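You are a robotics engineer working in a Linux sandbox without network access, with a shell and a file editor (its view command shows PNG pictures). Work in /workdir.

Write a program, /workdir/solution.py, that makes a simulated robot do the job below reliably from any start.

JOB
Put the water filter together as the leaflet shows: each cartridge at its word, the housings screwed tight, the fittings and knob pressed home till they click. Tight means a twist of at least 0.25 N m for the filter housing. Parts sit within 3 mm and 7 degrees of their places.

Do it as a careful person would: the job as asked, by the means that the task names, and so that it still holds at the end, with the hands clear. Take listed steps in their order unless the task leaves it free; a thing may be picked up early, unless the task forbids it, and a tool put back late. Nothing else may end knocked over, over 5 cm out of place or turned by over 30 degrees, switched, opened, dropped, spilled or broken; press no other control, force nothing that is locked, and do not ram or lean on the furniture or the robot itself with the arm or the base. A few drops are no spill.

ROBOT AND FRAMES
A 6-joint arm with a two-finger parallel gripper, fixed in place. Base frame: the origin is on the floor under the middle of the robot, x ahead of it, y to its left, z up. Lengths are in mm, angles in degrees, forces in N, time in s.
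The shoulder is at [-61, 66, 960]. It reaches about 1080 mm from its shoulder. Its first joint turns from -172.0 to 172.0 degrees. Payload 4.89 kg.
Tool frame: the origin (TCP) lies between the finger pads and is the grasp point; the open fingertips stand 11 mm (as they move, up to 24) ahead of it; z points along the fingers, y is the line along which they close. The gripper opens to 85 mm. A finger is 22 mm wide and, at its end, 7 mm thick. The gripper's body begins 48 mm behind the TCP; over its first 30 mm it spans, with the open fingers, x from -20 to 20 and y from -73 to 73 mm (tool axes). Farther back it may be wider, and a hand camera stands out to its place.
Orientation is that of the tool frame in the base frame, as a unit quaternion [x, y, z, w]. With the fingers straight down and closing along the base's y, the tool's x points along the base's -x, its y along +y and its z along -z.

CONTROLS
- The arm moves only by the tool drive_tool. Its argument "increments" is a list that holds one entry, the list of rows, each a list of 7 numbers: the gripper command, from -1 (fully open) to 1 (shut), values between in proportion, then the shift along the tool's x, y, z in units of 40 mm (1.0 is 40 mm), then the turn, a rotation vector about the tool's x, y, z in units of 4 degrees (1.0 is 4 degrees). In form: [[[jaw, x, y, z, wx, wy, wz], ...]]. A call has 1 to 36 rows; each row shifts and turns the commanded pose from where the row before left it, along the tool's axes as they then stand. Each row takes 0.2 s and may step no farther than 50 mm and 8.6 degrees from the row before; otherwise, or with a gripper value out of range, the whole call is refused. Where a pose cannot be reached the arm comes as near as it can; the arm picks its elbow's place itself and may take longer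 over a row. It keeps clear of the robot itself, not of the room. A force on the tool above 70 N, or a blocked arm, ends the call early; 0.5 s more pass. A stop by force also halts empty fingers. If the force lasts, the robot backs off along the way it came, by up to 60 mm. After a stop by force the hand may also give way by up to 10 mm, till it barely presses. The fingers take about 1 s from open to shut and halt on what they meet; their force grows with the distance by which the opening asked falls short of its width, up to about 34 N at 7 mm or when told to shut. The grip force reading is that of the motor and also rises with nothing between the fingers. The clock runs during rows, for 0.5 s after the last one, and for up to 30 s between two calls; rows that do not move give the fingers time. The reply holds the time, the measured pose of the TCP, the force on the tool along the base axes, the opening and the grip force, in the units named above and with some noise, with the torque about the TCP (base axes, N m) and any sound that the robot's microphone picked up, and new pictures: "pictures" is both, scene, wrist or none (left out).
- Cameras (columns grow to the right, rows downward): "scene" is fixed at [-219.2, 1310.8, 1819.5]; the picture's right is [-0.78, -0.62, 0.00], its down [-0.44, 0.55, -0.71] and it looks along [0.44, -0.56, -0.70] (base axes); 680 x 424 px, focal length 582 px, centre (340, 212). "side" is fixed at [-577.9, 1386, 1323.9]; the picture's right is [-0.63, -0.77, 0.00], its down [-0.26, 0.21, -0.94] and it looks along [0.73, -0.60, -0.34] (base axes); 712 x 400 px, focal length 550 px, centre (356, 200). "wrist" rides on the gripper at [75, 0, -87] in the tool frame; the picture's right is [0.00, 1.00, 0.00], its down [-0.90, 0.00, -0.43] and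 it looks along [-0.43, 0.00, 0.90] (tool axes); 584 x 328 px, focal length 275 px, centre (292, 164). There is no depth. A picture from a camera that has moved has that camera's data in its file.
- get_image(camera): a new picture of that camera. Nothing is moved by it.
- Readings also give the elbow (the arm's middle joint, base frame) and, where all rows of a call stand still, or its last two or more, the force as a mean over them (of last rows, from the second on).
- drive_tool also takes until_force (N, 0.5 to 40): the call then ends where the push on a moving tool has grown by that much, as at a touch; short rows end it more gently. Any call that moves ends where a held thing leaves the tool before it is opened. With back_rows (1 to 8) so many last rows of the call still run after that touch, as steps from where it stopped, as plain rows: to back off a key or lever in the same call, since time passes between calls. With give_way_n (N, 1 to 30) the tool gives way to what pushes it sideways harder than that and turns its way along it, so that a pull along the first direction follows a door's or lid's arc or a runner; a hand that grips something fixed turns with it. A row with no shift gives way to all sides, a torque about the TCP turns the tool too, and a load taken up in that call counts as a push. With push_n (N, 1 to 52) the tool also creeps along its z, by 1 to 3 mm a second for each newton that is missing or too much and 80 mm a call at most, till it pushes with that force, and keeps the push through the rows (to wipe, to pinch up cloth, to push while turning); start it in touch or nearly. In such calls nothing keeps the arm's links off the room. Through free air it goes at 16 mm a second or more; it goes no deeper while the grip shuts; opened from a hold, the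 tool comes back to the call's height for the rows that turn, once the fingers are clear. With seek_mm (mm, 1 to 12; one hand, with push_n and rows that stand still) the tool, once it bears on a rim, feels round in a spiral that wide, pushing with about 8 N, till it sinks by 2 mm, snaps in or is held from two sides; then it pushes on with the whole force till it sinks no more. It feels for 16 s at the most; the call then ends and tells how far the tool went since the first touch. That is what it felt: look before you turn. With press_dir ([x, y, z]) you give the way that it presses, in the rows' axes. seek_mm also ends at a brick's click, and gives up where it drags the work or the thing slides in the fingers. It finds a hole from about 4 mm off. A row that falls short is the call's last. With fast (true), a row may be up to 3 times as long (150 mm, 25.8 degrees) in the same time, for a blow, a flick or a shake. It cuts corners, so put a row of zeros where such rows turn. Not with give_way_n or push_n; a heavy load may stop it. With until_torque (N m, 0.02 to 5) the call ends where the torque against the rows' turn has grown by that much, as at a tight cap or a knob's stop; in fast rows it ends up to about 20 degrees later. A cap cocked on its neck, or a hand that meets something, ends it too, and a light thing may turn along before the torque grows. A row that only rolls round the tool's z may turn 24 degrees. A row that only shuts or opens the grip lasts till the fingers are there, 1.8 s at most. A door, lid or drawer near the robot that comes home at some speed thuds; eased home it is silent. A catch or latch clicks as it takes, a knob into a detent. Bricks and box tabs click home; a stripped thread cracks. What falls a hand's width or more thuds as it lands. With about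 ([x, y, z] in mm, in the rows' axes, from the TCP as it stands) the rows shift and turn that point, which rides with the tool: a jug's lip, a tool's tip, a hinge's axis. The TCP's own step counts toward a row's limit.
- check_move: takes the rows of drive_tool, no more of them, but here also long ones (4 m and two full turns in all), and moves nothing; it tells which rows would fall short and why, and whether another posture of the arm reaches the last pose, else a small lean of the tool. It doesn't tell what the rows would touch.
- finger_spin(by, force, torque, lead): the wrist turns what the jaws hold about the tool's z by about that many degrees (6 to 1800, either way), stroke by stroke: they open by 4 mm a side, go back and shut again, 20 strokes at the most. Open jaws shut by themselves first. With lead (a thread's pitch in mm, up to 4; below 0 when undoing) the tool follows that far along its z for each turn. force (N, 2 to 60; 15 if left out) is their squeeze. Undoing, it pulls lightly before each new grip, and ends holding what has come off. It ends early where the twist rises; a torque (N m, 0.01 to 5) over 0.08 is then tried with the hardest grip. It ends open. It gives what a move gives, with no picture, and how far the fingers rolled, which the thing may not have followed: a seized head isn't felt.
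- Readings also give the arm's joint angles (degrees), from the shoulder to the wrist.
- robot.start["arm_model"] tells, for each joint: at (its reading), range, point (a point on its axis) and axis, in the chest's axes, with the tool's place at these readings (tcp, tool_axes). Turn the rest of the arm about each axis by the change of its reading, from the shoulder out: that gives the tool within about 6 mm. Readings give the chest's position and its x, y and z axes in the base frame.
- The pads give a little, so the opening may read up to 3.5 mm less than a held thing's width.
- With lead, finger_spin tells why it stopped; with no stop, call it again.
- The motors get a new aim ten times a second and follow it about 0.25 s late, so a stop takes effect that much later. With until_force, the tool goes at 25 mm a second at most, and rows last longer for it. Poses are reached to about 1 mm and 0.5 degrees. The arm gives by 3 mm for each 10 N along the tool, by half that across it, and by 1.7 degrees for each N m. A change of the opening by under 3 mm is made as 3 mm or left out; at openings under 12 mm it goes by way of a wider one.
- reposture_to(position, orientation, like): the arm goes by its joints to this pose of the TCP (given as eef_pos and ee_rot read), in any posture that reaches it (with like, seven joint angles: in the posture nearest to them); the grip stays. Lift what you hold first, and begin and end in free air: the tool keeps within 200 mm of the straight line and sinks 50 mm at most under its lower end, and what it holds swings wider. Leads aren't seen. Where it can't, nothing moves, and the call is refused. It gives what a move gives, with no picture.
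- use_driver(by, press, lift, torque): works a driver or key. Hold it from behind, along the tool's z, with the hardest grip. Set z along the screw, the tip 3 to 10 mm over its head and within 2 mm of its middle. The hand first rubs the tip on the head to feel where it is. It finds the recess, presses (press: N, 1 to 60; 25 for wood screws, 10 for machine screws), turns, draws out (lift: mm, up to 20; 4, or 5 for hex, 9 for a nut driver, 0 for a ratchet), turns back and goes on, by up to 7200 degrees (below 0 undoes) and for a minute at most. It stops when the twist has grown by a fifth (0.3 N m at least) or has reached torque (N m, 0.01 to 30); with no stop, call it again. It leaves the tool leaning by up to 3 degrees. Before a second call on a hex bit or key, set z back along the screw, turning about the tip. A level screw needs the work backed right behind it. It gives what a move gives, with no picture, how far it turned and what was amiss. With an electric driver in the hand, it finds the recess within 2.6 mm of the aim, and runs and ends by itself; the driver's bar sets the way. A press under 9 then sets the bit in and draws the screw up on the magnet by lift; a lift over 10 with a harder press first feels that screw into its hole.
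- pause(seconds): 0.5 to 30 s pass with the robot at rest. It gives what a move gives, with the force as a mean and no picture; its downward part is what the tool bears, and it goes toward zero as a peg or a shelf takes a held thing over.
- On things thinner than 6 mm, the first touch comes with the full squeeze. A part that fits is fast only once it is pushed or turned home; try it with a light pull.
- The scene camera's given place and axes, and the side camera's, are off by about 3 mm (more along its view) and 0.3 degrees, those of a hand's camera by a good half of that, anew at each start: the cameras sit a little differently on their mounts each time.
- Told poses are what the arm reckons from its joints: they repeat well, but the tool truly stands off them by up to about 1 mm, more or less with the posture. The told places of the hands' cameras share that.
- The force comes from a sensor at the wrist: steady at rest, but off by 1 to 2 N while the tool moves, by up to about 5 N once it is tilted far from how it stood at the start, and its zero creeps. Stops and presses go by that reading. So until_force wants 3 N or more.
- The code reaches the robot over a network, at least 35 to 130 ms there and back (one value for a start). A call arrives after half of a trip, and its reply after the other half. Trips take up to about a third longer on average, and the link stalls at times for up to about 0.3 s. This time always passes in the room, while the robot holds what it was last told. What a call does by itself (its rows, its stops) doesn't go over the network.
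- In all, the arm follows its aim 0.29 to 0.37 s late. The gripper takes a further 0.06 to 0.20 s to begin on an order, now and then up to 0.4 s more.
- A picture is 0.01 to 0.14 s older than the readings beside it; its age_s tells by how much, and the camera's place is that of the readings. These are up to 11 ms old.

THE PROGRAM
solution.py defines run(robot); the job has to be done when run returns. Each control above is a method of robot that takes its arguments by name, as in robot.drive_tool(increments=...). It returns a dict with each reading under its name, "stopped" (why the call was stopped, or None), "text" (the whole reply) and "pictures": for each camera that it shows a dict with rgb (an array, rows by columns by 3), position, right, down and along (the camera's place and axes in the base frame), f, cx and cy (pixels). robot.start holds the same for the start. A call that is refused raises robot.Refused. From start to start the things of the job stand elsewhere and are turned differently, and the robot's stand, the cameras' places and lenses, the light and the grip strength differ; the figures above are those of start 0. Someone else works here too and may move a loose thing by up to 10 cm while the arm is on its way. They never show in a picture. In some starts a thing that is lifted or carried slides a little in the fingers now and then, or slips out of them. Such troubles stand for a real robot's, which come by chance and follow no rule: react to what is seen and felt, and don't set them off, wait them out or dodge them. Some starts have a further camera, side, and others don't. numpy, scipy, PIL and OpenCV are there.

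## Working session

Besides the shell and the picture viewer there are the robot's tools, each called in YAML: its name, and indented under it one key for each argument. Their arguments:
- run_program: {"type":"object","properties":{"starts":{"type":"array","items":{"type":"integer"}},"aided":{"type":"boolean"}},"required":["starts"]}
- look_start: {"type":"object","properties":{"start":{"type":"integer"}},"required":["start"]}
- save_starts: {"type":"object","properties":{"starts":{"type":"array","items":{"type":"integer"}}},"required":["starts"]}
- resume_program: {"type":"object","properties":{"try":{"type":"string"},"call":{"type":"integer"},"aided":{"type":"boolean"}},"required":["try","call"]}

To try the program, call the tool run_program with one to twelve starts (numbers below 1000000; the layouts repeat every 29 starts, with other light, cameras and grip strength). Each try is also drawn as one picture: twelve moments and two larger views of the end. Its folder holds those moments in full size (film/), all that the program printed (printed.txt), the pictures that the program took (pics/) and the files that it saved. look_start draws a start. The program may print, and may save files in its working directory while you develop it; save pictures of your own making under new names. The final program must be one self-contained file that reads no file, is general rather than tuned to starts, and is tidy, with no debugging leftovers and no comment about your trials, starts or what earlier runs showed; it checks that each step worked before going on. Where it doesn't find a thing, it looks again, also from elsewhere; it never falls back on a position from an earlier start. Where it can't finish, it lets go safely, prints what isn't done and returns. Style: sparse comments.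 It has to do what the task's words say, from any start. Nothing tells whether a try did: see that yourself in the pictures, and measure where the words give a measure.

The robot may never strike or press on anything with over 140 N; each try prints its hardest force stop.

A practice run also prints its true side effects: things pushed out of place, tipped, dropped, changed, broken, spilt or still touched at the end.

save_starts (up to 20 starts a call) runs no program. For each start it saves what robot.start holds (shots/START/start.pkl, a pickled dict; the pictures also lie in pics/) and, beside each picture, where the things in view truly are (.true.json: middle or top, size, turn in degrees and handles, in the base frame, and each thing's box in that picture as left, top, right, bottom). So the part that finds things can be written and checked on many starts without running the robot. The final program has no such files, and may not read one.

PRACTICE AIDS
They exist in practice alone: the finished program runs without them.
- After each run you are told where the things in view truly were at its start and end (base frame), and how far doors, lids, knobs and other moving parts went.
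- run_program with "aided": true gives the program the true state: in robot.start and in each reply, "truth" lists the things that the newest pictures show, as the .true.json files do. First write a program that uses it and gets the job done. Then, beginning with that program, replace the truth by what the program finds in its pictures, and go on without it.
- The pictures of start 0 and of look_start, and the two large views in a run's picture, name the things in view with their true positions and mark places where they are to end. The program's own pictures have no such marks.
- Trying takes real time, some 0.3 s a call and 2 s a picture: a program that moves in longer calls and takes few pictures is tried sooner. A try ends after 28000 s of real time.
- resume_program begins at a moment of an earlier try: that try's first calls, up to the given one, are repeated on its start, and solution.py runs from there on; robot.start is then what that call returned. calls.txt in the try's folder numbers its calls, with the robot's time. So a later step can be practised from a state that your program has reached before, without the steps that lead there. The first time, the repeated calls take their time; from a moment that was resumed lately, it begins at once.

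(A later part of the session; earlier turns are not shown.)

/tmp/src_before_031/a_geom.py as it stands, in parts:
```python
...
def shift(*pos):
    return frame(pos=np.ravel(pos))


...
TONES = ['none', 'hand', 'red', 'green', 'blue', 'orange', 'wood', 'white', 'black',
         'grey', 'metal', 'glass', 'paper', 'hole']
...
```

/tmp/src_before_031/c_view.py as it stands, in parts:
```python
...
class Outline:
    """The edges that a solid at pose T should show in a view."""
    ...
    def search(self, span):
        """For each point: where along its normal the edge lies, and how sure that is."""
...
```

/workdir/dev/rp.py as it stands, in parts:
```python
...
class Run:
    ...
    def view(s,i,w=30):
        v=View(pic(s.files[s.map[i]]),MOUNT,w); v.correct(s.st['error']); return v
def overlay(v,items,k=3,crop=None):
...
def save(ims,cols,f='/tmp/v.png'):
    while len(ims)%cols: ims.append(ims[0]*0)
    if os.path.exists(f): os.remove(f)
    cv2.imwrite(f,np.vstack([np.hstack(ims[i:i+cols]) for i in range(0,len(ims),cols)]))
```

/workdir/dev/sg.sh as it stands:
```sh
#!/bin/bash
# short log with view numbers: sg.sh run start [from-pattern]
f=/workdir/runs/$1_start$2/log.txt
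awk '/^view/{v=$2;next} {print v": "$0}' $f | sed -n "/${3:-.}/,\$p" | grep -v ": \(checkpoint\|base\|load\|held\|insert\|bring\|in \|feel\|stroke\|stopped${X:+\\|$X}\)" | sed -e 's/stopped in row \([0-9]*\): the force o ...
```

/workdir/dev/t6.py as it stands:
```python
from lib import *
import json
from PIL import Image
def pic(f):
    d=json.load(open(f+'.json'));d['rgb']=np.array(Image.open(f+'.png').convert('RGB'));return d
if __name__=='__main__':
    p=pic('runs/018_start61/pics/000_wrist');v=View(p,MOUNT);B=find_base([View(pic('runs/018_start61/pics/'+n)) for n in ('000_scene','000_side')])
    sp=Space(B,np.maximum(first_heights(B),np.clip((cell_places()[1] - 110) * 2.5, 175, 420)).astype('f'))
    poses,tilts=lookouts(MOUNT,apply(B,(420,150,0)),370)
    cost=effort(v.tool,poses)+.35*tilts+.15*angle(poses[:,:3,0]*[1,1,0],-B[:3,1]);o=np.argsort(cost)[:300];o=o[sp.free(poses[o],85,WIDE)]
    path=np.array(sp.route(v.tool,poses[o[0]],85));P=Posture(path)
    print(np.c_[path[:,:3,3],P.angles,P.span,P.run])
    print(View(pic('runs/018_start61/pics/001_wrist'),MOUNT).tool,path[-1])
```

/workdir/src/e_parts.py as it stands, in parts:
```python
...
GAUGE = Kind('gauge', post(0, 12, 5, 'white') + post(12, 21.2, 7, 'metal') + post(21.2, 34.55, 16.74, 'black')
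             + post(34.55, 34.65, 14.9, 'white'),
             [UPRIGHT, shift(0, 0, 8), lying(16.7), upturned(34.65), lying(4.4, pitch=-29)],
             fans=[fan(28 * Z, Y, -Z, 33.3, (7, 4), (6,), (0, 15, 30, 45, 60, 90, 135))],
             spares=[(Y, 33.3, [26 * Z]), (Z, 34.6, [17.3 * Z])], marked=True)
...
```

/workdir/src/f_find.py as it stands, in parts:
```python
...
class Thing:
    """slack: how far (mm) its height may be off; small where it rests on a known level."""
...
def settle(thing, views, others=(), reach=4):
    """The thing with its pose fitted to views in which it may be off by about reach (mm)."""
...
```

```bash
cd /workdir/dev; X=confirm W=190 ./sg.sh 034 303 "DONE knob" | head -70; echo ======; X=confirm W=170 ./sg.sh 034 305 | grep -n -i "gauge\|seek\|stock\|admit" | head -50
```

```text
222: DONE knob 1156.0
222: CARRY spout ([401. , -20, 12]) t 94 y -145.8) to ([130, -42, 28]) t 0 y 45.0) seated cost 15.2 gape 26.8 tilts [24. 70]
224: pick spout short 1.2 None opening 0.0 8.8 F [0.57 1.7 3.7 ]
224: SHORT [-1.4 1.8 -5] t: 1171.3 | eef_pos: [192, -509, 778] | ee_rot: [0, 0, -0, 0] | ft_force: [-0, 1, -0] | mean force: [-0, 1, -0] | moment: [-0, -0, 0] | opening: 26.7 | grasp_force: 
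224: SHORT [1.1 -1.3 4] t: 1173.0 | eef_pos: [205, -499, 814] | ee_rot: [0, 0, -0, 0] | ft_force: [-0, 0, -0] | moment: [-0, -0, 0] | opening: 26.7 | grasp_force: 0.1 | joint angles: [-78, 2
224: seek spout [191.99 -483.8 748]
228: admit spout 0.51 True ([403, -20. , 4]) t 89 y -147.2)
228: CARRY spout ([403, -20. , 4]) t 89 y -147.2) to ([130, -42, 28]) t 0 y 45.0) seated cost 15.5 gape 26.8 tilts [20. 70]
230: pick spout short 0.6 None opening 8.7 8.8 F [-0.15 0.75 -0]
247: seated spout 0.24 3 [1. 1.1 7.2 25]
247: seated spout 0.23 3 [1.3 1.1 8.7 62]
247: seek spout [405.27 -501.29 831]
251: admit spout 0.54 False ([168, 28, 11. ]) t 97 y -98.1)
251: REVIEW
261: shares [(spou, 0.38)]
263: admit spout 0.6 False ([169, 26, 12]) t 92 y -100.1)
263: REVIEW
273: shares [(spou, 0.46)]
275: admit spout 0.59 False ([169, 26, 12]) t 91 y -100.6)
======
2:14: admit gauge 0.34 True ([166, -171, -0. ]) t 0 y 0.1)
3:16: admit gauge 0.35 True ([166, -171, -0. ]) t 0 y 0.0)
82:102: seek gauge None
83:114: admit gauge 0.36 True ([165, -172, 0. ]) t 0 y -1.2)
84:126: admit gauge 0.35 True ([165, -172, 0. ]) t 0 y -0.2)
```

```bash
cd /workdir; cat src/i_bench.py
```

```text
# ---------------------------------------------------------------- keeping track of the bench

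class Changed(Exception):
    """Things are not as they were taken to be, so the step has to be planned anew."""


class Stuck(Exception):
    """The job can't go on."""


KIT = [(HOUSING, 3), *((kind, 1) for kind in CARTRIDGES[::-1]), (SEAL, 3), (LINK, 2), (ELBOW, 1), (STOPPER, 1),
       (GAUGE, 1), (KNOB, 1), (SPOUT, 1)]
TOUR = ((420, 150), (420, -70), (240, -80), (240, 170), (60, 170), (60, -80), (-110, -70), (-110, 150), (-290, 130),
        (-290, -60))
AREA = np.array([(-420, -290), (480, 370)])


def weights(axes, shifts, turns):
    """A fit's 6 x 6 prior weight from weights along and about three axes."""
    return linalg.block_diag(axes @ np.diag(shifts) @ axes.T, axes @ np.diag(turns) @ axes.T)


class Bench:
    """Knows where things are, and moves the hand about to look at them."""

    def __init__(self, robot):
        self.arm, self.error = Arm(robot), np.eye(4)
        self.base, self.loose, self.fitted, self.failures = None, [], [], []
        self.frame, self.strange, self.cover, self.disturbed = None, None, 0, False

    def things(self, *without):
        fitted = [Thing(site.kind, self.base.T @ site.home) for site in self.fitted]
        return [thing for thing in [self.base, *self.loose, *fitted] if thing not in without]

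    def space(self, *without):
        heights = stamped(np.maximum(self.strange, self.cover), self.frame, self.things(*without))
        return Space(self.frame, heights, self.failures)

    def view(self):
        view = self.arm.view()
        view.correct(self.error)
        note('view', len(PICS), np.round(view.tool[:3, 3]), self.arm.reply['t'])  #dbg
        PICS.append(0)  #dbg
        return view

    def travel(self, space, T, width):
        """Bring the empty hand to pose T with that opening, and take a view. None if there is no way."""
        arm = self.arm
        path = space.way(arm.aim, T, min(width, arm.opening))
        if path is None:
            return None
        jaws = [width] if abs(width - arm.jaws) > 1 else []
        if not arm.follow(jaws + path if width < arm.opening else path + jaws, look=True):
            note('travel cut', arm.reply['text'], T, arm.pose)  #dbg
            self.failures.append(T)
            arm.line(moved(arm.aim, 30 * Z), 15)
            return None
        return self.view()

    def look_at(self, target, distance, space=None, facing=None, tilt=0):
        """A view of a point, if possible with the camera's side of the hand facing that way."""
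        space, width = space or self.space(), max(self.arm.opening, 50)
        for reach in (distance, distance + 50, distance + 120):
            poses, tilts = lookouts(self.arm.mount, target, reach)
            cost = effort(self.arm.aim, poses) + .35 * np.abs(tilts - tilt)
            if facing is not None:
                cost += .15 * angle(poses[:, :3, 0] * [1, 1, 0], facing)
            order = np.argsort(cost)[:300]
            for index in order[space.free(poses[order], width, WIDE)][:3]:
                view = self.travel(space, poses[index], width)
                if view:
                    return view
        return None

    def look_round(self, target, distance):
        """Views of a point from two sides."""
        space = self.space()
        first = self.look_at(target, distance, space, tilt=15)
        aside = self.arm.aim[:3, 1] * [1, 1, 0] * distance / 3
        second = self.look_at(target + aside, distance, space) or self.look_at(target - aside, distance, space)
        return [view for view in (first, second) if view]

    def tour(self, stops, space):
        views = [self.look_at(apply(self.frame, (x, y, 0)), 370, space, -self.frame[:3, 1]) for x, y in stops]
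        return [view for view in views if view]

    def first_sight(self):
        """The base's pose from the first pictures, or from views to either side."""
        arm = self.arm
        pictures = arm.robot.start['pictures']
        T = find_base([self.view()]) if 'wrist' in pictures else None
        if T is None:
            T = find_base([View(picture) for name, picture in pictures.items() if name != 'wrist'])
        slew = Posture(arm.aim).angles[0]
        if slew < -100:
            arm.line(nudge(arm.aim, np.radians([0, 0, 0, 0, 0, -100 - slew]), HUB))
        start = moved(arm.aim, max(TABLE + 350 - arm.aim[2, 3], 0) * Z)
        for degrees in (90, 180, -90, 0):
            if T is None:
                arm.line(start @ spin(degrees), look=True)
                T = find_base([self.view()])
        if T is None:
            raise Stuck('the filter base was not found')
        return T

    def survey(self):
        """Look over the whole bench, calibrate the hand camera on the base, and find the kit."""
        T = self.frame = self.first_sight()
        self.base, self.strange = Thing(BASE, T), first_heights(T)
        self.cover = first_cover(T, self.arm.aim)
        space = self.space()
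        views = self.tour(TOUR, space)
        T = fit(BASE.solid, T, views, (10, 10, 8, 6, 4), prior=level(T))
        close = [self.look_at(apply(T, 30 * Z), 280, space, side * T[:3, 0], 20) for side in (-1, 1)]
        views += [view for view in close if view]
        T = fit(BASE.solid, T, views, (8, 8, 6, 6, 5, 4, 4, 3, 3, 2, 2, 1.5, 1.5), prior=level(T), camera=True)
        self.error, self.frame, self.base = views[0].error, T, Thing(BASE, T)
        self.loose = find_leaflet(views, T)
        chart = Chart(views[:], T, *AREA)
        for kind, count in [(BLOCK, 1), (RACK, 1), *KIT]:
            self.loose += chart.find(kind, kind.rests[:2], self.things(), count)
        note('survey', [(t.kind.name[:4], round(float(t.share), 2)) for t in self.loose])  #dbg
        views += [View(picture) for name, picture in self.arm.robot.start['pictures'].items() if name == 'scene']
        self.strange = strange_heights(views, T, self.things(), False)
        self.take_stock(chart)
        self.strange = strange_heights(views, T, self.things(), all(self.count(kind) == count for kind, count in KIT))

    def review(self):
        """Look over the bench again, for a part that falls may knock others about."""
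        note('REVIEW')  #dbg
        self.cover, self.disturbed = 60, False
        views = self.tour(TOUR, self.space())
        self.refind_base(views)
        for thing in self.loose:
            near, others = best_views(views, thing, 4), screens(self.things(), thing)
            if near and thing.kind.fans and not thing.site:
                thing.share = support(settle(thing, near, others, 2), near, others)
        note('shares', [(t.kind.name[:4], round(float(t.share), 2)) for t in self.loose if t.share < .48])  #dbg
        self.take_stock(Chart(views, self.frame, *AREA))

    def take_stock(self, chart):
        """Look closely at the parts that showed poorly, and search for those that are missing."""
        self.cover = 60
        for thing in [thing for thing in self.loose if thing.kind.fans and thing.share < .48]:
            self.loose.remove(thing)
            self.admit(thing)
        for kind, count in KIT:
            if self.count(kind) < count:
                self.search(chart, kind, count - self.count(kind))
        self.cover = 0

    def count(self, kind):
        return sum(thing.kind is kind for thing in self.things())

    def admit(self, thing):
        """Look closely at what may be a thing, and take it up if it is one."""
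        self.loose.append(thing)
        views = self.look_round(thing.place, 190 + thing.kind.radius)
        self.loose.remove(thing)
        if not views:
            return None
        others = screens(self.things(), thing)
        thing.slack = 3
        lengthwise = moved(np.eye(4), np.outer(np.arange(-.6, .6, .016) * thing.kind.radius, thing.T[:3, 2]))
        if thing.kind in CARTRIDGES and abs(thing.T[2, 2]) < .7:
            thing.T = scan(thing.kind.solid, settle(thing, views, others).T, views, lengthwise, others)

        def refined(start):
            return settle(settle(start, views, others), views, others, 2)

        def shown(fitted):
            return support(fitted, views, others) + .08 * fitted.rests

        fits = [refined(thing)]
        if shown(fits[0]) < .55:
            fits.append(max(map(refined, tipped(thing)), key=shown))
        fits += [settle(rest, views, others, 2) for start in (thing, *fits) if (rest := at_rest(start, self.frame))]
        thing = max(fits, key=lambda fitted: shown(fitted) + .04 * (fitted is fits[0]))
        thing.slack, share = min(thing.slack, .2), support(thing, views, others)
        resting = thing.rests  #dbg
        note('admit', thing.kind.name, round(share, 2), bool(resting), self.local(thing.T))  #dbg
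        if share < (.38 if thing.rests else .43) or any(thing.meets(other) for other in self.things()):
            return None
        self.loose.append(thing)
        thing.strayed = True
        return thing

    def search(self, chart, kind, count=1, mirages=()):
        """Find things of a kind in a chart, however they lie, but not where mirages of them are."""
        found, mirages = [], list(mirages)
        chart.blank([thing for thing in self.things() if thing.kind is kind])
        for rests, slack in ((kind.rests, .01), (odd_rests(kind), 3)):
            for thing in chart.find(kind, rests, self.things() + mirages, count + 1, enough=.27, slack=slack):
                if len(found) < count:
                    found += filter(None, [self.admit(thing)])
            if len(found) == count:
                break
        return found

    def seek(self, kind, near=None, mirages=()):
        """Find a thing that has gone astray: near a point, else anywhere on the bench."""
        note('seek', kind.name, near)  #dbg
        self.cover = 100 if kind.radius > 40 else 45
        try:
            found = []
            if near is not None:
                centre = apply(inv(self.frame), near) * [1, 1, 0]
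                views = self.look_round(apply(self.frame, centre), 340)
                low, high = np.clip([centre[:2] - 190, centre[:2] + 190], *AREA)
                found = self.search(Chart(views, self.frame, low, high), kind, 1, mirages) if views else []
            for offset in ((0, 0), (-45, 40)):
                if not found:
                    views = self.tour(np.add(TOUR, offset), self.space())
                    found = self.search(Chart(views, self.frame, *AREA), kind, 1, mirages)
            return found[0] if found else None
        finally:
            self.cover = 0

    def lose(self, thing, near):
        self.loose.remove(thing)
        found = self.seek(thing.kind, near, [thing] if thing.doubts > 2 else [])
        if found:
            found.doubts = thing.doubts + (np.linalg.norm(found.place - thing.place) < 6)
            found.rolls, found.laid = thing.rolls, thing.laid and np.linalg.norm(found.place - thing.place) < 15
        raise Changed

    def confirm(self, thing, views):
        """Refit a thing to close views of it, and make sure that its neighbours are still in place."""
        others = screens(self.things(thing), thing)
        seen = settle(thing, views, others)
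        share = support(seen, views[-1:], others)
        note('confirm', thing.kind.name, round(share, 2), np.round(seen.place - thing.place, 1), round(float(apart(seen.T, thing.T)), 1))  #dbg
        if share < .27 and thing.doubts < 2:
            self.lose(thing, thing.place)
        if share >= .27:
            thing.T = seen.T
        for other in self.loose:
            gap = np.linalg.norm(other.place - thing.place) - other.kind.radius
            if other is not thing and other.kind.fans and not other.doubts and gap < 130:
                share, length = match(other.kind.solid, other.T, views[-1], screens(self.things(), other, 150), 3)
                if length > 45 and share < .13:
                    note('neighbour', other.kind.name, round(share, 2), length)  #dbg
                    self.lose(other, other.place)

    def sight_base(self, view, spot, others=()):
        """The base's pose as this view has it around a spot on it."""
        T = self.base.T
        others = [*others, *screens(self.things(), self.base, 0)]
        prior = T, apply(T, spot), weights(np.eye(3), (8, 8, 8), (3e6, 3e6, 2e5))
        seen = fit(BASE.solid, T, [view], (3.5, 3, 2.5, 2, 1.5, 1.5), others, prior)
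        share, length = match(BASE.solid, seen, view, others, 1.5)
        note('base', round(share, 2), length, np.round(apply(inv(T) @ seen, spot) - spot, 1), round(float(heading((inv(T) @ seen)[:3, 0])), 2))  #dbg
        if length < 60 or length < 125 and .16 < share < .3:
            return T
        if share < .3:
            return None
        self.base.T = frame(turn(Z, heading(seen[:3, 0])), (*seen[:2, 3], TABLE))
        return seen

    def refind_base(self, views):
        T = find_base(views)
        T = self.base.T if T is None else T
        others = screens(self.things(), self.base, 0)
        self.base.T = fit(BASE.solid, T, views, (10, 8, 6, 4, 3, 2, 1.5), others, level(T))

    def local(self, T):  #dbg
        T = inv(self.base.T) @ T  #dbg
        return np.round(T[:3, 3], 1), 'tilt', round(float(angle(T[:3, 2], Z)), 1), 'yaw', round(float(heading(T[:3, 0] if abs(T[2, 2]) > .7 else T[:3, 2])), 1)  #dbg
```

```bash
cd /workdir/dev; cat rp.py | head -60; cat cv.py; X=confirm W=250 ./sg.sh 034 305 | head -4; python cv.py 034 305 0 "166,-171,18" 5 400 400 4 13 14 15 16
```

```text
from t6 import *
import re
class Run:
    def __init__(s,run,start,state=0):
        s.d=f'/workdir/runs/{run}_start{start}/'
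        s.files=sorted((f[:-4] for f in glob.glob(s.d+'pics/*_wrist.png')),key=lambda f:int(f.split('/')[-1].split('_')[0]))
        s.st=pickle.load(open(s.d+'state%02d.pkl'%state,'rb')); s.base=s.st['base']
        s.log=open(s.d+'log.txt').read().split('\n')
        s.map={};j=0
        for l in s.log:
            m=re.match(r'view (\d+) \[(.*)\]',l)
            if m:
                t=np.array(m[2].split(),float)
                while np.linalg.norm((camera_pose(json.load(open(s.files[j]+'.json')))@inv(MOUNT))[:3,3]-t)>6: j+=1
                s.map[int(m[1])]=j;j+=1
    def view(s,i,w=30):
        v=View(pic(s.files[s.map[i]]),MOUNT,w); v.correct(s.st['error']); return v
def overlay(v,items,k=3,crop=None):
    im=cv2.resize(v.rgb,None,fx=k,fy=k,interpolation=cv2.INTER_CUBIC)[...,::-1].copy(); pts=[]
    for solid,T,col in items:
        e=Outline(v,solid,T); pts.append(e.uv)
        for u in e.uv: cv2.circle(im,tuple(((u+.5)*k-.5).round().astype(int)),1,col,-1)
    if crop:
        c=((np.vstack(pts).min(0)+np.vstack(pts).max(0))/2*k).astype(int); w,h=crop
        x=int(np.clip(c[0]-w//2,0,im.shape[1]-w));y=int(np.clip(c[1]-h//2,0,im.shape[0]-h)); im=im[y:y+h,x:x+w]
    return im
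def save(ims,cols,f='/tmp/v.png'):
    while len(ims)%cols: ims.append(ims[0]*0)
    if os.path.exists(f): os.remove(f)
    cv2.imwrite(f,np.vstack([np.hstack(ims[i:i+cols]) for i in range(0,len(ims),cols)]))
# cv.py RUN START state "x,y,z" k w h cols idx... : crops round a base-frame point
from rp import *
r=Run(sys.argv[1],sys.argv[2],int(sys.argv[3]));p=apply(r.base,eval(sys.argv[4]));k,w,h,cols=map(int,sys.argv[5:9]);ims=[]
for i in sys.argv[9:]:
    v=r.view(int(i));im=cv2.resize(v.rgb,None,fx=k,fy=k,interpolation=cv2.INTER_CUBIC)[...,::-1];c=(v.project(p)*k).astype(int)
    x=np.clip(c[0]-w//2,0,im.shape[1]-w);y=np.clip(c[1]-h//2,0,im.shape[0]-h);im=im[y:y+h,x:x+w].copy();cv2.putText(im,i,(3,14),0,.5,(0,255,255),1);ims.append(im)
save(ims,cols)
12: survey [(leaf, 1.0), (bloc, 0.74), (rack, 0.46), (hous, 0.76), (hous, 0.66), (hous, 0.61), (mine, 0.67), (carb, 0.75), (silt, 0.81), (seal, 0.83), (seal, 0.78), (seal, 0.77), (link, 0.75), (link, 0.74), (elbo, 0.82), (stop, 0.84), (gaug, 0.47), (
14: admit gauge 0.34 True ([166, -171, -0. ]) t 0 y 0.1)
16: admit gauge 0.35 True ([166, -171, -0. ]) t 0 y 0.0)
16: CARRY seal ([-99, -154, 12. ]) t 0 y 0.0) to ([-86, 32, 28]) t 0 y -45.0) seated cost 11.6 gape 24.5 tilts [0. 0]
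```

```bash
cd /workdir; cat src/c_view.py; cat src/f_find.py
```

```text
# ---------------------------------------------------------------- pictures

PALEST = 3.2


def ramp(x, low, high):
    return np.clip((x - low) / (high - low), 0, 1)


def levels(share):
    """An image of shares from 0 to 1, packed into bytes."""
    return np.clip(share * 255 + .5, 0, 255).astype(np.uint8)


def shares(image):
    return image * np.float32(1 / 255) if image.dtype == np.uint8 else image


def sample(image, uv):
    uv = np.asarray(uv, np.float32)
    flat = uv.reshape(-1, 2)
    rows = -(-len(flat) // 4096)
    grid = np.zeros((rows * 4096 if rows > 1 else max(len(flat), 1), 2), np.float32)
    grid[:len(flat)] = flat
    out = cv2.remap(image, grid.reshape(max(rows, 1), -1, 2), None, cv2.INTER_LINEAR,
                    borderMode=cv2.BORDER_REPLICATE)
    return shares(out.reshape(len(grid), -1)[:len(flat)].reshape(uv.shape[:-1] + image.shape[2:]))


def disc(radius):
    n = int(radius + .5)
    return (np.hypot(*np.mgrid[-n:n + 1, -n:n + 1]) <= radius + .3).astype(np.uint8)


def camera_pose(picture):
    axes = np.column_stack([picture[k] for k in ('right', 'down', 'along')])
    return frame(Rotation.from_matrix(axes).as_matrix(), picture['position'])


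class View:
    """A picture with its camera, its colour classes and, on the wrist, the fingers before it."""

    def __init__(self, picture, mount=None, width=85):
        self.rgb = np.asarray(picture['rgb'])
        self.f, self.middle = picture['f'], np.array([picture['cx'], picture['cy']]) - .5
        self.size = np.array(self.rgb.shape[1::-1])
        self.told = camera_pose(picture)
        self.tool = None if mount is None else self.told @ inv(mount)
        self.fingers = None if mount is None else fingers(round(width))
        self.correct(np.eye(4))
        self.classify()

    def correct(self, error):
        self.error, self.pose = error, self.told @ error
        self.eye, self.R = self.pose[:3, 3], self.pose[:3, :3]

    def classify(self):
        rgb = self.rgb.astype(np.float32)
        smooth = cv2.GaussianBlur(rgb, (0, 0), .7)
        few = smooth[::4, ::4].reshape(-1, 3)
        few = few[(few.max(1) > 55) & (few.max(1) < 245)]
        logs = np.log(few + 1)
        tint = logs - logs.mean(1, keepdims=True)
        cast = np.array([.08, 0, -.08])
        for width in (.15, .1, .06, .06):
            weight = np.exp(-np.sum((tint - cast) ** 2, 1) / (2 * width ** 2)) + 1e-12
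            cast = weight @ tint / weight.sum()
        self.level = float(np.exp(weight @ logs.mean(1) / weight.sum()))
        gain = np.exp(-cast).astype(np.float32)
        balanced = smooth * (gain + (1 - gain) * ramp(smooth.min(2, keepdims=True), 215, 250))
        hue, _, value = cv2.split(cv2.cvtColor(balanced, cv2.COLOR_RGB2HSV))
        sat = (value - balanced.min(2)) / (value + 8)
        light = value / self.level

        def band(middle, half, soft):
            return ramp(np.abs(wrap(hue - middle)), half + soft, half)

        plain, dark = ramp(sat, .42, .27), levels(ramp(light, 1.1, .7))
        self.tones = {'red': levels(band(0, 13, 6) * ramp(sat, .3, .5)),
                      'green': levels(band(125, 40, 20) * ramp(sat, .18, .38)),
                      'blue': levels(band(218, 22, 15) * ramp(sat, .22, .42)),
                      'glass': levels(band(218, 30, 20) * ramp(sat, .06, .2)),
                      'orange': levels(band(21, 7, 6) * ramp(sat, .4, .56)),
                      'wood': levels(band(30, 12, 8) * ramp(sat, .17, .3) * ramp(sat, .78, .65)),
                      'white': levels(plain * ramp(light, .35, .65)),
                      'black': levels(ramp(light, .85, .55) * ramp(sat, .5, .35)),
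                      'grey': levels(plain), 'hole': dark, 'hand': dark}
        self.light, self.pallor = light, levels(balanced.min(2) / self.level / PALEST)
        self.colour = cv2.GaussianBlur(rgb, (0, 0), .55)

    def clear(self):
        """Where the fingers don't hide the bench."""
        uv = np.stack(np.meshgrid(*(np.arange(n // 4) * 4 + 1.5 for n in self.size)), -1)
        clear = np.isinf(self.screened(self.rays(uv.reshape(-1, 2)))).reshape(uv.shape[:2]).astype(np.float32)
        return levels(cv2.resize(cv2.erode(clear, np.ones((3, 3))), tuple(self.size)))

    def bare(self):
        """Where the picture shows a wide, even surface."""
        smooth = np.log(cv2.GaussianBlur(self.rgb.astype(np.float32), (0, 0), 1.1) + 25)
        slope = np.hypot(cv2.Sobel(smooth, -1, 1, 0), cv2.Sobel(smooth, -1, 0, 1)).max(2) / 8
        even = (slope < np.clip(3.2 * np.percentile(slope, 30), .012, .025)) & (self.clear > 127)
        _, labels, stats, _ = cv2.connectedComponentsWithStats(
            cv2.morphologyEx(even.astype(np.uint8), cv2.MORPH_OPEN, disc(2.5)), connectivity=4)
        wide = (stats[labels, cv2.CC_STAT_AREA] > 9000) & (labels > 0)
        return cv2.morphologyEx(levels(wide), cv2.MORPH_CLOSE, disc(2))

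    def cues(self):
        """For each tone, a map of where it stands out from its surroundings."""
        def relative(image):
            small = cv2.medianBlur(np.clip(image[::2, ::2] * 80, 8, 255).astype(np.uint8), 51)
            return image * 80 / cv2.resize(small, tuple(self.size))
        plain, busy = shares(self.tones['grey']), 1 - shares(self.bare)
        dark = levels(ramp(relative(self.light), .85, .55) * busy)
        floor = cv2.morphologyEx(self.light, cv2.MORPH_OPEN, disc(np.clip(11 * self.f / (self.eye[2] - TABLE), 3, 25)))
        return {**self.tones, 'black': dark, 'hole': dark,
                'white': levels(ramp(relative(PALEST * shares(self.pallor)), 1, 1.25) * plain * busy),
                'metal': levels(ramp(self.light / (floor + .05), 1.03, 1.35) * plain)}

    def blank(self, points, tones):
        """Take some tones out of the picture where it shows the points."""
        uv = self.project(points)
        columns, rows = np.rint(uv[self.inside(uv)]).astype(int).T
        mask = np.zeros(self.light.shape, np.uint8)
        mask[rows, columns] = 1
        mask = cv2.dilate(mask, disc(min(3 * self.f / np.linalg.norm(points[0] - self.eye), 8)))
        for tone in tones:
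            self.tones[TONES[tone]][mask > 0] = 0

    def zoom(self, distance):
        """By how much tolerances in pixels widen for what is that near."""
        return max(1, self.f / distance / 1.3)

    def project(self, points):
        p = (np.asarray(points, float) - self.eye) @ self.R
        return self.f * p[..., :2] / np.maximum(p[..., 2:], 1e-3) + self.middle

    def rays(self, uv):
        uv = (np.asarray(uv, float) - self.middle) / self.f
        return unit(np.concatenate([uv, np.ones_like(uv[..., :1])], -1) @ self.R.T)

    def ground(self, uv, z):
        ray = self.rays(uv)
        return self.eye + ray * ((z - self.eye[2]) / np.minimum(ray[..., 2], -1e-6))[..., None]

    def inside(self, uv, margin=2):
        return np.all((uv >= margin) & (uv <= self.size - 1 - margin), -1)

    def cast(self, solid, T, rays):
        return solid.cast(apply(inv(T), self.eye), rays @ T[:3, :3])

    def screened(self, rays, others=()):
        """How far each ray goes before it meets the fingers or one of the others."""
        depth = np.full(len(rays), np.inf)
        for solid, T in ([(self.fingers, self.tool)] if self.fingers else []) + list(others):
            depth = np.minimum(depth, self.cast(solid, T, rays)[0])
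        return depth

    def shows(self, points, others=(), margin=4):
        points = np.asarray(points, float).reshape(-1, 3)
        reach = np.linalg.norm(points - self.eye, axis=1)
        return (self.inside(self.project(points), margin)
                & (self.screened(unit(points - self.eye), others) > reach - 2))

    def tone_at(self, tone, uv):
        """How well the picture at uv (points by places by 2) suits each point's tone."""
        out = np.ones(uv.shape[:-1], np.float32)
        for t in np.unique(tone):
            if TONES[t] in self.tones:
                out[tone == t] = sample(self.tones[TONES[t]], uv[tone == t])
        return out


# ---------------------------------------------------------------- fitting models to pictures

BRIGHTNESS = np.array([{'hand': -2, 'black': -2, 'hole': -2, 'white': 1}.get(t, 0) for t in TONES])
VIVID = np.array([t in ('red', 'green', 'blue', 'orange', 'wood') for t in TONES])


class Outline:
    """The edges that a solid at pose T should show in a view."""

    def __init__(self, view, solid, T, others=()):
        self.view = view
        points = apply(T, solid.outline(apply(inv(T), view.eye)))
        uv = view.project(points)
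        index = np.flatnonzero(view.inside(uv, 3))
        points, uv = points[index], uv[index]
        run = view.project(points + .1 * solid.runs[index] @ T[:3, :3].T) - uv
        normal = unit(run[:, ::-1] * [1, -1])
        reach = np.linalg.norm(points - view.eye, axis=1)
        keep = np.linalg.norm(run, axis=1) > .02 * view.f / reach
        rays = view.rays(np.vstack([uv - .3 * normal, uv + .3 * normal, uv - 1.6 * normal, uv + 1.6 * normal]))
        depth, piece = (x.reshape(4, -1) for x in view.cast(solid, T, rays))
        play = 4 + .8 * np.abs(solid.limb[index])
        mine = (piece[:2] == solid.owner[index]) & (np.abs(depth[:2] - reach) < play)
        flip = mine[1] & ~mine[0]
        tone = solid.tone[piece]
        inner, outer = np.where(flip, tone[3], tone[2]), np.where(flip, tone[2], tone[3])
        keep &= (mine[0] ^ mine[1]) & (tone[0] != tone[1]) & (inner != outer) & (inner > 0)
        keep &= (tone[0] == tone[2]) & (tone[1] == tone[3]) & (inner != TONE['glass'])
        keep &= depth[:2].min(0) > reach - play
        normal[flip] *= -1
        keep = np.flatnonzero(keep)
        rays = view.rays(np.vstack([uv[keep] - 2 * normal[keep], uv[keep] + 2 * normal[keep]]))
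        keep = keep[view.screened(rays, others).reshape(2, -1).min(0) > reach[keep]]
        self.index, self.points, self.uv, self.normal = index[keep], points[keep], uv[keep], normal[keep]
        self.inner, self.outer = inner[keep], outer[keep]
        self.zoom = view.zoom(reach[keep].mean()) if len(keep) else 1

    def __len__(self):
        return len(self.index)

    def evidence(self, uv):
        """How much each place (points by places by 2) looks like its edge, and the contrast there."""
        view, n = self.view, self.normal[:, None]
        step = sample(view.colour, uv - .7 * n) - sample(view.colour, uv + .7 * n)
        contrast = np.sqrt(np.sum(step ** 2, -1)) / view.level
        within, without = uv - 1.7 * n, uv + 1.7 * n
        suits, spills = view.tone_at(self.inner, within), view.tone_at(self.inner, without)
        beyond = view.tone_at(self.outer, without)
        rise = sample(view.light, within) - sample(view.light, without)
        sign = np.sign(BRIGHTNESS[self.inner] - BRIGHTNESS[self.outer])[:, None]
        vivid, vivid_beyond = VIVID[self.inner][:, None], VIVID[self.outer][:, None]
        gate = np.where(vivid, np.clip(suits - spills * (self.outer != TONE['hole'])[:, None], 0, 1),
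                        suits * np.where(vivid_beyond | (sign == 0), 1, ramp(sign * rise, -.02, .08)))
        gate = gate * (.3 + .7 * beyond)
        busy = np.isin(self.inner, (TONE['metal'], TONE['paper']))
        if busy.any():
            step = sample(view.colour, without[busy]) - sample(view.colour, uv[busy] + 3.2 * n[busy])
            gate[busy] /= 1 + np.sum(step ** 2, -1) / (.1 * view.level) ** 2
        if TONE['paper'] in self.inner:
            gate *= .3 + .7 * sample(view.bare, uv + 9 * n)
        return gate * contrast ** 2 / (contrast ** 2 + .1 ** 2), contrast

    def search(self, span):
        """For each point: where along its normal the edge lies, and how sure that is."""
        span = span * self.zoom
        s = np.arange(-np.ceil(span) - .5, np.ceil(span) + .6, .5)
        strength, contrast = self.evidence(self.uv[:, None] + s[:, None] * self.normal[:, None])
        left, mid, right = contrast[:, :-2], contrast[:, 1:-1], contrast[:, 2:]
        strength = strength[:, 1:-1] * ((mid >= left) & (mid > right))
        k = np.argmax(strength * (mid + .02) ** .25 * np.exp(-.5 * (s[1:-1] / span) ** 2), 1)
        i = np.arange(len(k))
        fine = .25 * (left - right)[i, k] / np.minimum((left - 2 * mid + right)[i, k], -1e-6)
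        return s[1:-1][k] + np.clip(fine, -.3, .3), strength[i, k]

    def rates(self):
        """How the edge's place (px) changes as each point moves (mm)."""
        view = self.view
        p = (self.points - view.eye) @ view.R
        g = np.column_stack([self.normal, -np.sum(self.normal * p[:, :2], 1) / p[:, 2]])
        return (g * (view.f / p[:, 2:])) @ view.R.T


def fit(solid, T, views, spans, others=(), prior=None, camera=False):
    """Draw the outline onto the pictures' edges. spans: how far to search (px) in each round.

    prior: a pose, a pivot and a 6 x 6 weight that hold the fit to it. With camera, the hand
    camera's mounting error is fitted too and the views are corrected for it.
    """
    for span in spans:
        pivot = T[:3, 3] if prior is None else apply(T @ inv(prior[0]), prior[1])
        A, b = np.diag([1e-2] * 3 + [3.] * 3 + [.05] * 3 + [1e4] * 3), np.zeros(12)
        A[3:6, 3:6] += 1e7 * solid.round * np.outer(T[:3, 2], T[:3, 2])
        for view in views:
            edges = Outline(view, solid, T, others)
            if len(edges) < 3:
                continue
            miss, weight = edges.search(span)
            rate = edges.rates()
            J = np.hstack([rate, np.cross(edges.points - pivot, rate),
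                           -rate @ view.R, -np.cross(edges.points - view.eye, rate) @ view.R])
            weight = weight / (1 + (3 * miss / span / edges.zoom) ** 2)
            A += J.T @ (J * weight[:, None])
            b += J.T @ (weight * miss)
        if prior is not None:
            A[:6, :6] += prior[2]
            back = Rotation.from_matrix(prior[0][:3, :3] @ T[:3, :3].T).as_rotvec()
            b[:6] += prior[2] @ np.r_[prior[1] - pivot, back]
        n = 12 if camera else 6
        step = np.linalg.solve(A[:n, :n], b[:n])
        T = nudge(T, step[:6], pivot)
        for view in views if camera else ():
            view.correct(view.error @ nudge(np.eye(4), step[6:], np.zeros(3)))
    return T


def scan(solid, T, views, moves, others=()):
    """The pose, of T after each of some small moves, whose outline the views show best."""
    score = np.zeros(len(moves))
    for view in views:
        edges = Outline(view, solid, T, others)
        if len(edges):
            score += edges.evidence(view.project(apply(moves, edges.points)).swapaxes(0, 1))[0].sum(0)
    return moves[score.argmax()] @ T


def slides(T, xs, ys=(0,), turns=(0,)):
    """Moves along the x and y axes of T, with turns about its z axis."""
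    x, y, degrees = (a.ravel() for a in np.meshgrid(xs, ys, turns))
    return T @ frame(turn(Z, degrees), np.column_stack([x, y, 0 * x])) @ inv(T)
< truncated lines 307-312 >
...rm, 400 * firm, 0])


def match(solid, T, view, others=(), span=1.2):
    """The share of the expected outline that the view shows, and how long that outline is."""
    edges = Outline(view, solid, T, others)
    if len(edges) < 3:
        return 0, 0
    miss, weight = edges.search(span)
    return float(np.mean(weight * (np.abs(miss) < span * edges.zoom))), len(edges)


def base_guesses(view):
    """Poses of the base at which the row of coloured ports fits a view, the best first."""
    _, _, stats, middles = cv2.connectedComponentsWithStats((view.tones['green'] > 100).astype(np.uint8))
    spots = view.ground(middles[1:][stats[1:, cv2.CC_STAT_AREA] < 900], TABLE + 35)
    spots = spots[np.linalg.norm(spots - HUB, axis=1) < 1100]
    if not len(spots):
        return []
    R = turn(Z, np.arange(0, 360, 1.5))
    T = np.concatenate([frame(R, spots[:, None] - R @ (x, PORT_Y, 35)).reshape(-1, 4, 4) for x in (-40, 40)])
    score = 0
    for x, tone in PORTS.items():
        if tone != 'metal':
            blurred = cv2.dilate(view.tones[tone], np.ones((3, 3)))
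            score = score + sample(blurred, view.project(apply(T, (x, PORT_Y, 35)))) / 7
    slab = [(x, y, DECK) for x in (-135, -43, 43, 135) for y in (-15, 20, 55)]
    score = score * sample(view.tones['white'], view.project(apply(T, slab))).mean(1)
    return [T[i] for i in np.argsort(-score)[:2] if score[i] > .35]


def find_base(views):
    best, found = .6, None
    for view in views:
        for T in base_guesses(view):
            T = fit(BASE.solid, T, [view], (5, 4, 3, 2), prior=level(T))
            share, length = match(BASE.solid, T, view, span=2)
            if share > best and length > 150:
                best, found = share, T
    return found


# ---------------------------------------------------------------- finding things

class Thing:
    """slack: how far (mm) its height may be off; small where it rests on a known level."""

    def __init__(self, kind, T, slack=.01):
        self.kind, self.T, self.slack = kind, T, slack
        self.share, self.site = 1, None
        self.doubts = self.surprises = self.rolls = 0
        self.laid = self.strayed = False

    @property
    def place(self):
        return apply(self.T, self.kind.middle)

    @property
    def rests(self):
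        return self.slack < .1

    def meets(self, other, depth=3):
        gap = np.linalg.norm(self.place - other.place)
        if gap > self.kind.radius + other.kind.radius:
            return False
        if self.kind is other.kind and gap < 8:
            return True
        small, large = sorted((self, other), key=lambda thing: thing.kind.radius)
        if large.kind is LEAFLET:
            x, y, _ = apply(inv(large.T) @ small.T, small.kind.points).T
            return np.mean((np.abs(x) < 215) & (y > -3) & (y < 170)) > .3
        points = small.kind.points
        if small.T[2, 2] > .99:
            points = points[points[:, 2] > min(13, points[:, 2].max() - 1)]
        inside = large.kind.solid.distance(apply(inv(large.T) @ small.T, points))
        return np.mean(inside < -depth) > .04 or self.kind is other.kind and np.mean(inside < 1) > .4


def screens(things, near, reach=70):
    """Those of the things that may hide a part of near."""
    def close(thing):
        gap = thing.place - near.place
        return thing is not near and np.linalg.norm(gap[:2]) < thing.kind.radius + near.kind.radius + reach
    return [(thing.kind.solid, thing.T) for thing in things if close(thing)]


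def support(thing, views, others=(), span=1.3):
    """The share of a thing's outline that the views show."""
    share, length = np.array([match(thing.kind.solid, thing.T, view, others, span) for view in views]).reshape(-1, 2).T
    return share @ length / (length.sum() + 8)


def best_views(views, thing, count):
    seen = [view for view in views if view.shows(thing.place, margin=12)[0]]
    return sorted(seen, key=lambda view: np.linalg.norm((view.eye - thing.place) * [1.3, 1.3, 1]))[:count]


def settle(thing, views, others=(), reach=4):
    """The thing with its pose fitted to views in which it may be off by about reach (mm)."""
    solid = thing.kind.solid
    zoom = max(view.zoom(np.linalg.norm(view.eye - thing.place)) for view in views)
    steps = np.linspace(-reach, reach, 2 * int(reach * zoom / 1.3) + 1)
    T = scan(solid, thing.T, views, slides(np.eye(4), steps, steps), others)
    T = fit(solid, T, views, (3.5, 3, 2.5, 2, 1.5, 1.5), others, level(T, apply(T, thing.kind.middle), thing.slack))
    return Thing(thing.kind, T, thing.slack)


def read_dial(T, view):
    """The gauge's pose T, turned so that the needle points as in the view; None if that doesn't show it."""
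    degrees, offsets, radii = np.arange(360.), np.arange(-1.4, 1.5, .14), np.arange(1.5, 11, .75)
    strips = [(r, offset + side, 34.6) for offset in offsets for side in (0, -1.8, 1.8) for r in radii]
    points = apply(T @ spin(degrees), strips)
    if T[2, 2] < .9 or not view.shows(points[::20, ::50].reshape(-1, 3)).all():
        return None
    pale = sample(view.colour, view.project(points))[..., 1:].sum(-1).reshape(len(degrees), len(offsets), 3, -1)
    streak = np.sort(pale[:, :, 1:].min(2) - pale[:, :, 0])[..., :-2].mean(-1).max(1)
    if streak.max() < 25:
        return None
    off = wrap(degrees - streak.argmax())
    weight = np.maximum(streak - .9 * streak.max(), 0) * (np.abs(off) < 10)
    return T @ spin(streak.argmax() + weight @ off / weight.sum() - NEEDLE)


def label_is_low(T, view, others):
    """Whether a cartridge at T shows its label at the wrong end. The label breaks the run of its pleats."""
    around = T @ spin(heading(apply(inv(T), view.eye)) + np.arange(-50, 51, 2))
    points = apply(around, [(18.4, 0, z + step) for z in (28, 43, 57.5) for step in (-3.5, 0, 3.5)])
    colours = sample(view.colour, view.project(points)).reshape(-1, 3, 9) / view.level
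    low, middle, high = colours[view.shows(points, others).reshape(-1, 9).all(1)].swapaxes(0, 1)
    return np.abs(low - middle).sum() > 1.7 * np.abs(high - middle).sum() + 5


def find_leaflet(views, bench):
    T = bench @ shift(0, 220, 0)
    for moves in ((0,), np.arange(-75, 110, 1.5), np.arange(-7, 7, .5)), (np.arange(-150, 150, 1.5),):
        T = scan(LEAFLET.solid, T, views, slides(T, *moves))
    leaflet = settle(Thing(LEAFLET, T), views)
    return [leaflet] if support(leaflet, views) > .15 else []


def at_rest(thing, bench):
    """The thing put exactly into the one of its rests that it is near, or None."""
    T, near = inv(bench) @ thing.T, []
    for rest in thing.kind.rests:
        if thing.kind.repeat == 0 and abs(rest[2, 2]) < .9:
            rest = rest @ spin(heading(rest[2, :3]) - heading(T[2, :3]))
        R = T[:3, :3] @ rest[:3, :3].T
        S = spin(np.degrees(np.arctan2(R[1, 0] - R[0, 1], R[0, 0] + R[1, 1]))) @ rest
        gap = apply(T, thing.kind.middle) - apply(S, thing.kind.middle)
        if abs(gap[2]) < 3.5 and apart(S, T) < np.clip(300 / thing.kind.radius, 5, 14):
            near.append((abs(gap[2]), Thing(thing.kind, bench @ moved(S, gap * [1, 1, 0]))))
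    return min(near, key=lambda option: option[0])[1] if near else None


def tipped(thing):
    """The thing tipped to each side in turn, with its lowest point as high as it was."""
    low = apply(thing.T, thing.kind.points)[:, 2].min()
    for way, degrees in itertools.product(range(0, 360, 60), (10, 20)):
        T = nudge(thing.T, np.r_[0, 0, 0, np.radians(degrees) * turn(Z, way) @ X], thing.place)
        yield Thing(thing.kind, moved(T, (low - apply(T, thing.kind.points)[:, 2].min()) * Z), thing.slack)


def odd_rests(kind):
    """Poses in which a thing may lie on or lean against others."""
    if kind is SEAL:
        options = [(UPRIGHT, lean) for lean in ((0, 21), (0, 42), (18, 0), (40, 0), (24, 12), (14, DECK), (27, DECK))]
    else:
        options = itertools.product(kind.rests[:4], ((-22, 0), (22, 0), (0, BLOCK_TOP + 4), (0, 42)))
    rests = [shift(0, 0, DECK + 1)]
    for rest, (pitch, height) in options:
        T = frame(turn(Y, pitch)) @ rest
        if rest[2, 2] < .9 or not pitch or kind is SEAL:
            rests.append(moved(T, (height - apply(T, kind.points)[:, 2].min()) * Z))
    return rests


def pattern(kind, rest):
    """How a thing at rest looks from above: points, their tones, and weights for and against."""
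    points = apply(rest, kind.points)
    cell = np.clip(kind.radius / 30, 1.2, 4)
    low, high = points.min(0) - 12, points.max(0) + 12
    x, y = np.meshgrid(np.arange(low[0], high[0], cell), np.arange(low[1], high[1], cell))
    eye = 1e5 * Z
    rays = unit(np.column_stack([x.ravel(), y.ravel(), 0 * x.ravel()]) - eye)
    depth, piece = (a.reshape(x.shape) for a in kind.solid.cast(apply(inv(rest), eye), rays @ rest[:3, :3]))
    tone, z = kind.solid.tone[piece], eye[2] + depth * rays[:, 2].reshape(x.shape)
    telling = (piece >= 0) & (tone != TONE['grey'])
    nearest = tuple(ndimage.distance_transform_edt(~telling, return_distances=False, return_indices=True))
    tone = np.where(telling, tone, np.bincount(tone[telling]).argmax())
    z, gap = z[nearest], cell * ndimage.distance_transform_edt(piece < 0)
    picks = [np.flatnonzero(mask) for mask in (telling, (gap > 3.5) & (gap < 8.5) | (piece >= 0) & ~telling)]
    picks = [np.random.default_rng(0).permutation(pick)[:int(40 + kind.radius * 1.2)] for pick in picks]
    weight = np.r_[np.full(len(picks[0]), 1 / len(picks[0])), np.full(len(picks[1]), -.8 / len(picks[1]))]
    pick = np.concatenate(picks)
    return np.column_stack([x.flat[pick], y.flat[pick], z.flat[pick]]), tone.flat[pick], weight


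class Chart:
    """Views laid over one another on level planes above a part of the bench."""

    def __init__(self, views, bench, low, high, cell=2.5):
        self.views, self.bench, self.low, self.cell = views, bench, np.array(low, float), cell
        self.size = tuple(((np.array(high) - self.low) / cell).astype(int))
        self.layers, self.weights = {}, {}

    def warp(self, view, image, z):
        origin = apply(self.bench, (*self.low, z)) - view.eye
        lens = np.array([[view.f, 0, view.middle[0]], [0, view.f, view.middle[1]], [0, 0, 1]])
        H = lens @ view.R.T @ np.column_stack([self.bench[:3, :2] * self.cell, origin])
        return shares(cv2.warpPerspective(image, H, self.size, flags=cv2.INTER_LINEAR | cv2.WARP_INVERSE_MAP))

    def layer(self, tone, z):
        if z not in self.weights:
            x, y = np.meshgrid(*(self.low[i] + self.cell * np.arange(self.size[i], dtype=np.float32) for i in (0, 1)))
            eyes = [apply(inv(self.bench), view.eye).tolist() for view in self.views]
            weights = [self.warp(view, view.clear, z) / (1 + ((x - e[0]) ** 2 + (y - e[1]) ** 2) / (e[2] - z) ** 2) ** 3
                       * (e[2] > z + 40) for view, e in zip(self.views, eyes)]
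            self.weights[z] = levels(np.array(weights) / (sum(weights) + .01))
        if (tone, z) not in self.layers:
            self.layers[tone, z] = sum(shares(weight) * self.warp(view, view.cues[TONES[tone]], z)
                                       for view, weight in zip(self.views, self.weights[z]))
        return self.layers[tone, z]

    def blank(self, things):
        """Take the colours of known things out of the views."""
        for view, thing in itertools.product(self.views, things):
            tones = np.unique(thing.kind.solid.tone)
            view.blank(apply(thing.T, thing.kind.points), tones[VIVID[tones]])
        self.layers.clear()

    def guesses(self, kind, rest, count):
        """The poses, all turns of rest, at which the chart looks most like the kind."""
        points, tones, weights = pattern(kind, rest)
        centre = apply(rest, kind.middle) * [1, 1, 0]
        repeat = kind.repeat if rest[2, 2] > .99 else 360
        turns = np.arange(0, repeat or 1, np.clip(330 / kind.radius, 3, 15))
        pad = int(np.linalg.norm((points - centre)[:, :2], axis=1).max() / self.cell) + 2
        keys = [(tone, 4 * round(z / 4)) for tone, z in zip(tones, points[:, 2])]
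        padded = {key: np.pad(self.layer(*key), pad, 'edge') for key in set(keys)}
        w, h = self.size
        best, best_turn = np.full((h, w), -1, np.float32), np.zeros((h, w))
        for degrees in turns:
            score = np.zeros((h, w), np.float32)
            cells = np.rint(apply(spin(degrees), points - centre)[:, :2] / self.cell).astype(int) + pad
            for key, (i, j), weight in zip(keys, cells, weights):
                score = cv2.scaleAdd(padded[key][j:j + h, i:i + w], weight, score)
            best_turn[score > best] = degrees
            best = np.maximum(best, score)
        peaks = np.argwhere((best == cv2.dilate(best, disc(7 / self.cell))) & (best > .08))
        peaks = peaks[np.argsort(-best[tuple(peaks.T)])[:count]]
        return [(best[j, i], self.bench @ shift(*(self.low + self.cell * np.array([i, j])), 0)
                 @ spin(best_turn[j, i]) @ shift(-centre) @ rest) for j, i in peaks]

    def find(self, kind, rests, known, count=1, tries=6, enough=.3, slack=.01):
        """Up to count things of a kind that lie clear of the known ones, the surest first."""
        guesses = [guess for rest in rests for guess in self.guesses(kind, rest, 40)]
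        tried = []
        for score, T in sorted(guesses, key=lambda guess: -guess[0]):
            sure = [guessed for share, guessed, _ in tried if share > .55]
            if len(sure) >= count and (score < .8 * min(sure) or len(tried) >= tries + 2 * count - 2):
                break
            thing = Thing(kind, T)
            views = best_views(self.views, thing, 4)
            if len(tried) >= tries + 2 * count + (12 if kind.radius < 35 else -2) or not views:
                continue
            if any(thing.meets(other, 6) for other in known):
                continue
            others = screens(known, thing)
            starts = [T]
            if T[2, 2] < .5 and kind.repeat == 0:
                starts.append(nudge(T, np.r_[0, 0, 0, np.pi * Z], thing.place))
            fits = [settle(Thing(kind, S, slack), views, others, max(4, kind.radius / 12)) for S in starts]
            tried.append(max(((support(thing, views, others), score, thing) for thing in fits), key=lambda t: t[0]))
        found = []
        Chart.log = [(round(a, 2), round(float(b), 2), apply(inv(self.bench), c.place).round()) for a, b, c in tried]  #dbg
        for share, score, thing in sorted(tried, key=lambda t: -t[0] - .5 * t[1]):
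            if share > enough and len(found) < count and not any(thing.meets(other) for other in known + found):
                found.append(thing)
                thing.share = share
        return found

    def filled(self, z):
        """Where no view looks through the level z onto the bare bench."""
        return np.max([self.warp(view, view.bare, z) for view in self.views], 0) < .7
```

```bash
cd /workdir/dev; cat > q12.py <<'P'
from rp import *
r=Run('034',305,0)
T=r.base@shift(166,-171,0)
ims=[]
for i in (13,14,15,16):
    v=r.view(i,85); th=settle(Thing(GAUGE,T),[v]); e=Outline(v,GAUGE.solid,th.T); miss,w=e.search(1.3)
    ok=w*(np.abs(miss)<1.3*e.zoom)
    print(i,v.level,len(e),ok.mean(),{(TONES[a],TONES[b]):(int(((e.inner==a)&(e.outer==b)).sum()),round(float(ok[(e.inner==a)&(e.outer==b)].mean()),2)) for a,b in set(zip(e.inner,e.outer))})
    ims.append(overlay(v,[(GAUGE.solid,th.T,(0,0,255))],5,(400,400)))
save(ims,4)
P
OMP_NUM_THREADS=1 python q12.py; grep -n "GAUGE" -A6 ../src/e_parts.py | head -30
```

```text
13 149.6633985655586 142 0.3308443372281856 {('white', 'black'): (84, 0.48), ('black', 'none'): (58, 0.12)}
14 146.44373847438922 142 0.3519962100577754 {('white', 'black'): (84, 0.48), ('black', 'none'): (58, 0.16)}
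15 146.35965504499154 142 0.381453884966469 {('white', 'black'): (84, 0.53), ('black', 'none'): (58, 0.17)}
16 146.5384586962239 142 0.34049450070081455 {('white', 'black'): (84, 0.49), ('black', 'none'): (58, 0.12)}
117:GAUGE = Kind('gauge', post(0, 12, 5, 'white') + post(12, 21.2, 7, 'metal') + post(21.2, 34.55, 16.74, 'black')
118-             + post(34.55, 34.65, 14.9, 'white'),
119-             [UPRIGHT, shift(0, 0, 8), lying(16.7), upturned(34.65), lying(4.4, pitch=-29)],
120-             fans=[fan(28 * Z, Y, -Z, 33.3, (7, 4), (6,), (0, 15, 30, 45, 60, 90, 135))],
121-             spares=[(Y, 33.3, [26 * Z]), (Z, 34.6, [17.3 * Z])], marked=True)
122-KNOB = Kind('knob', post(0, 17, 12.95, 'black'), [UPRIGHT, lying(13)], pitch=2,
123-            fans=[fan(10 * Z, Y, -Z, 25.9, (6.5, 3.5), (6,), (0, 15, 30, 45, 60, 90, 135))],
--
145:            [Site(GAUGE, 0, PORT_Y)], [Site(KNOB, 98, PORT_Y, 30, mouth=11)], [Site(SPOUT, 130, PORT_Y)]]
```

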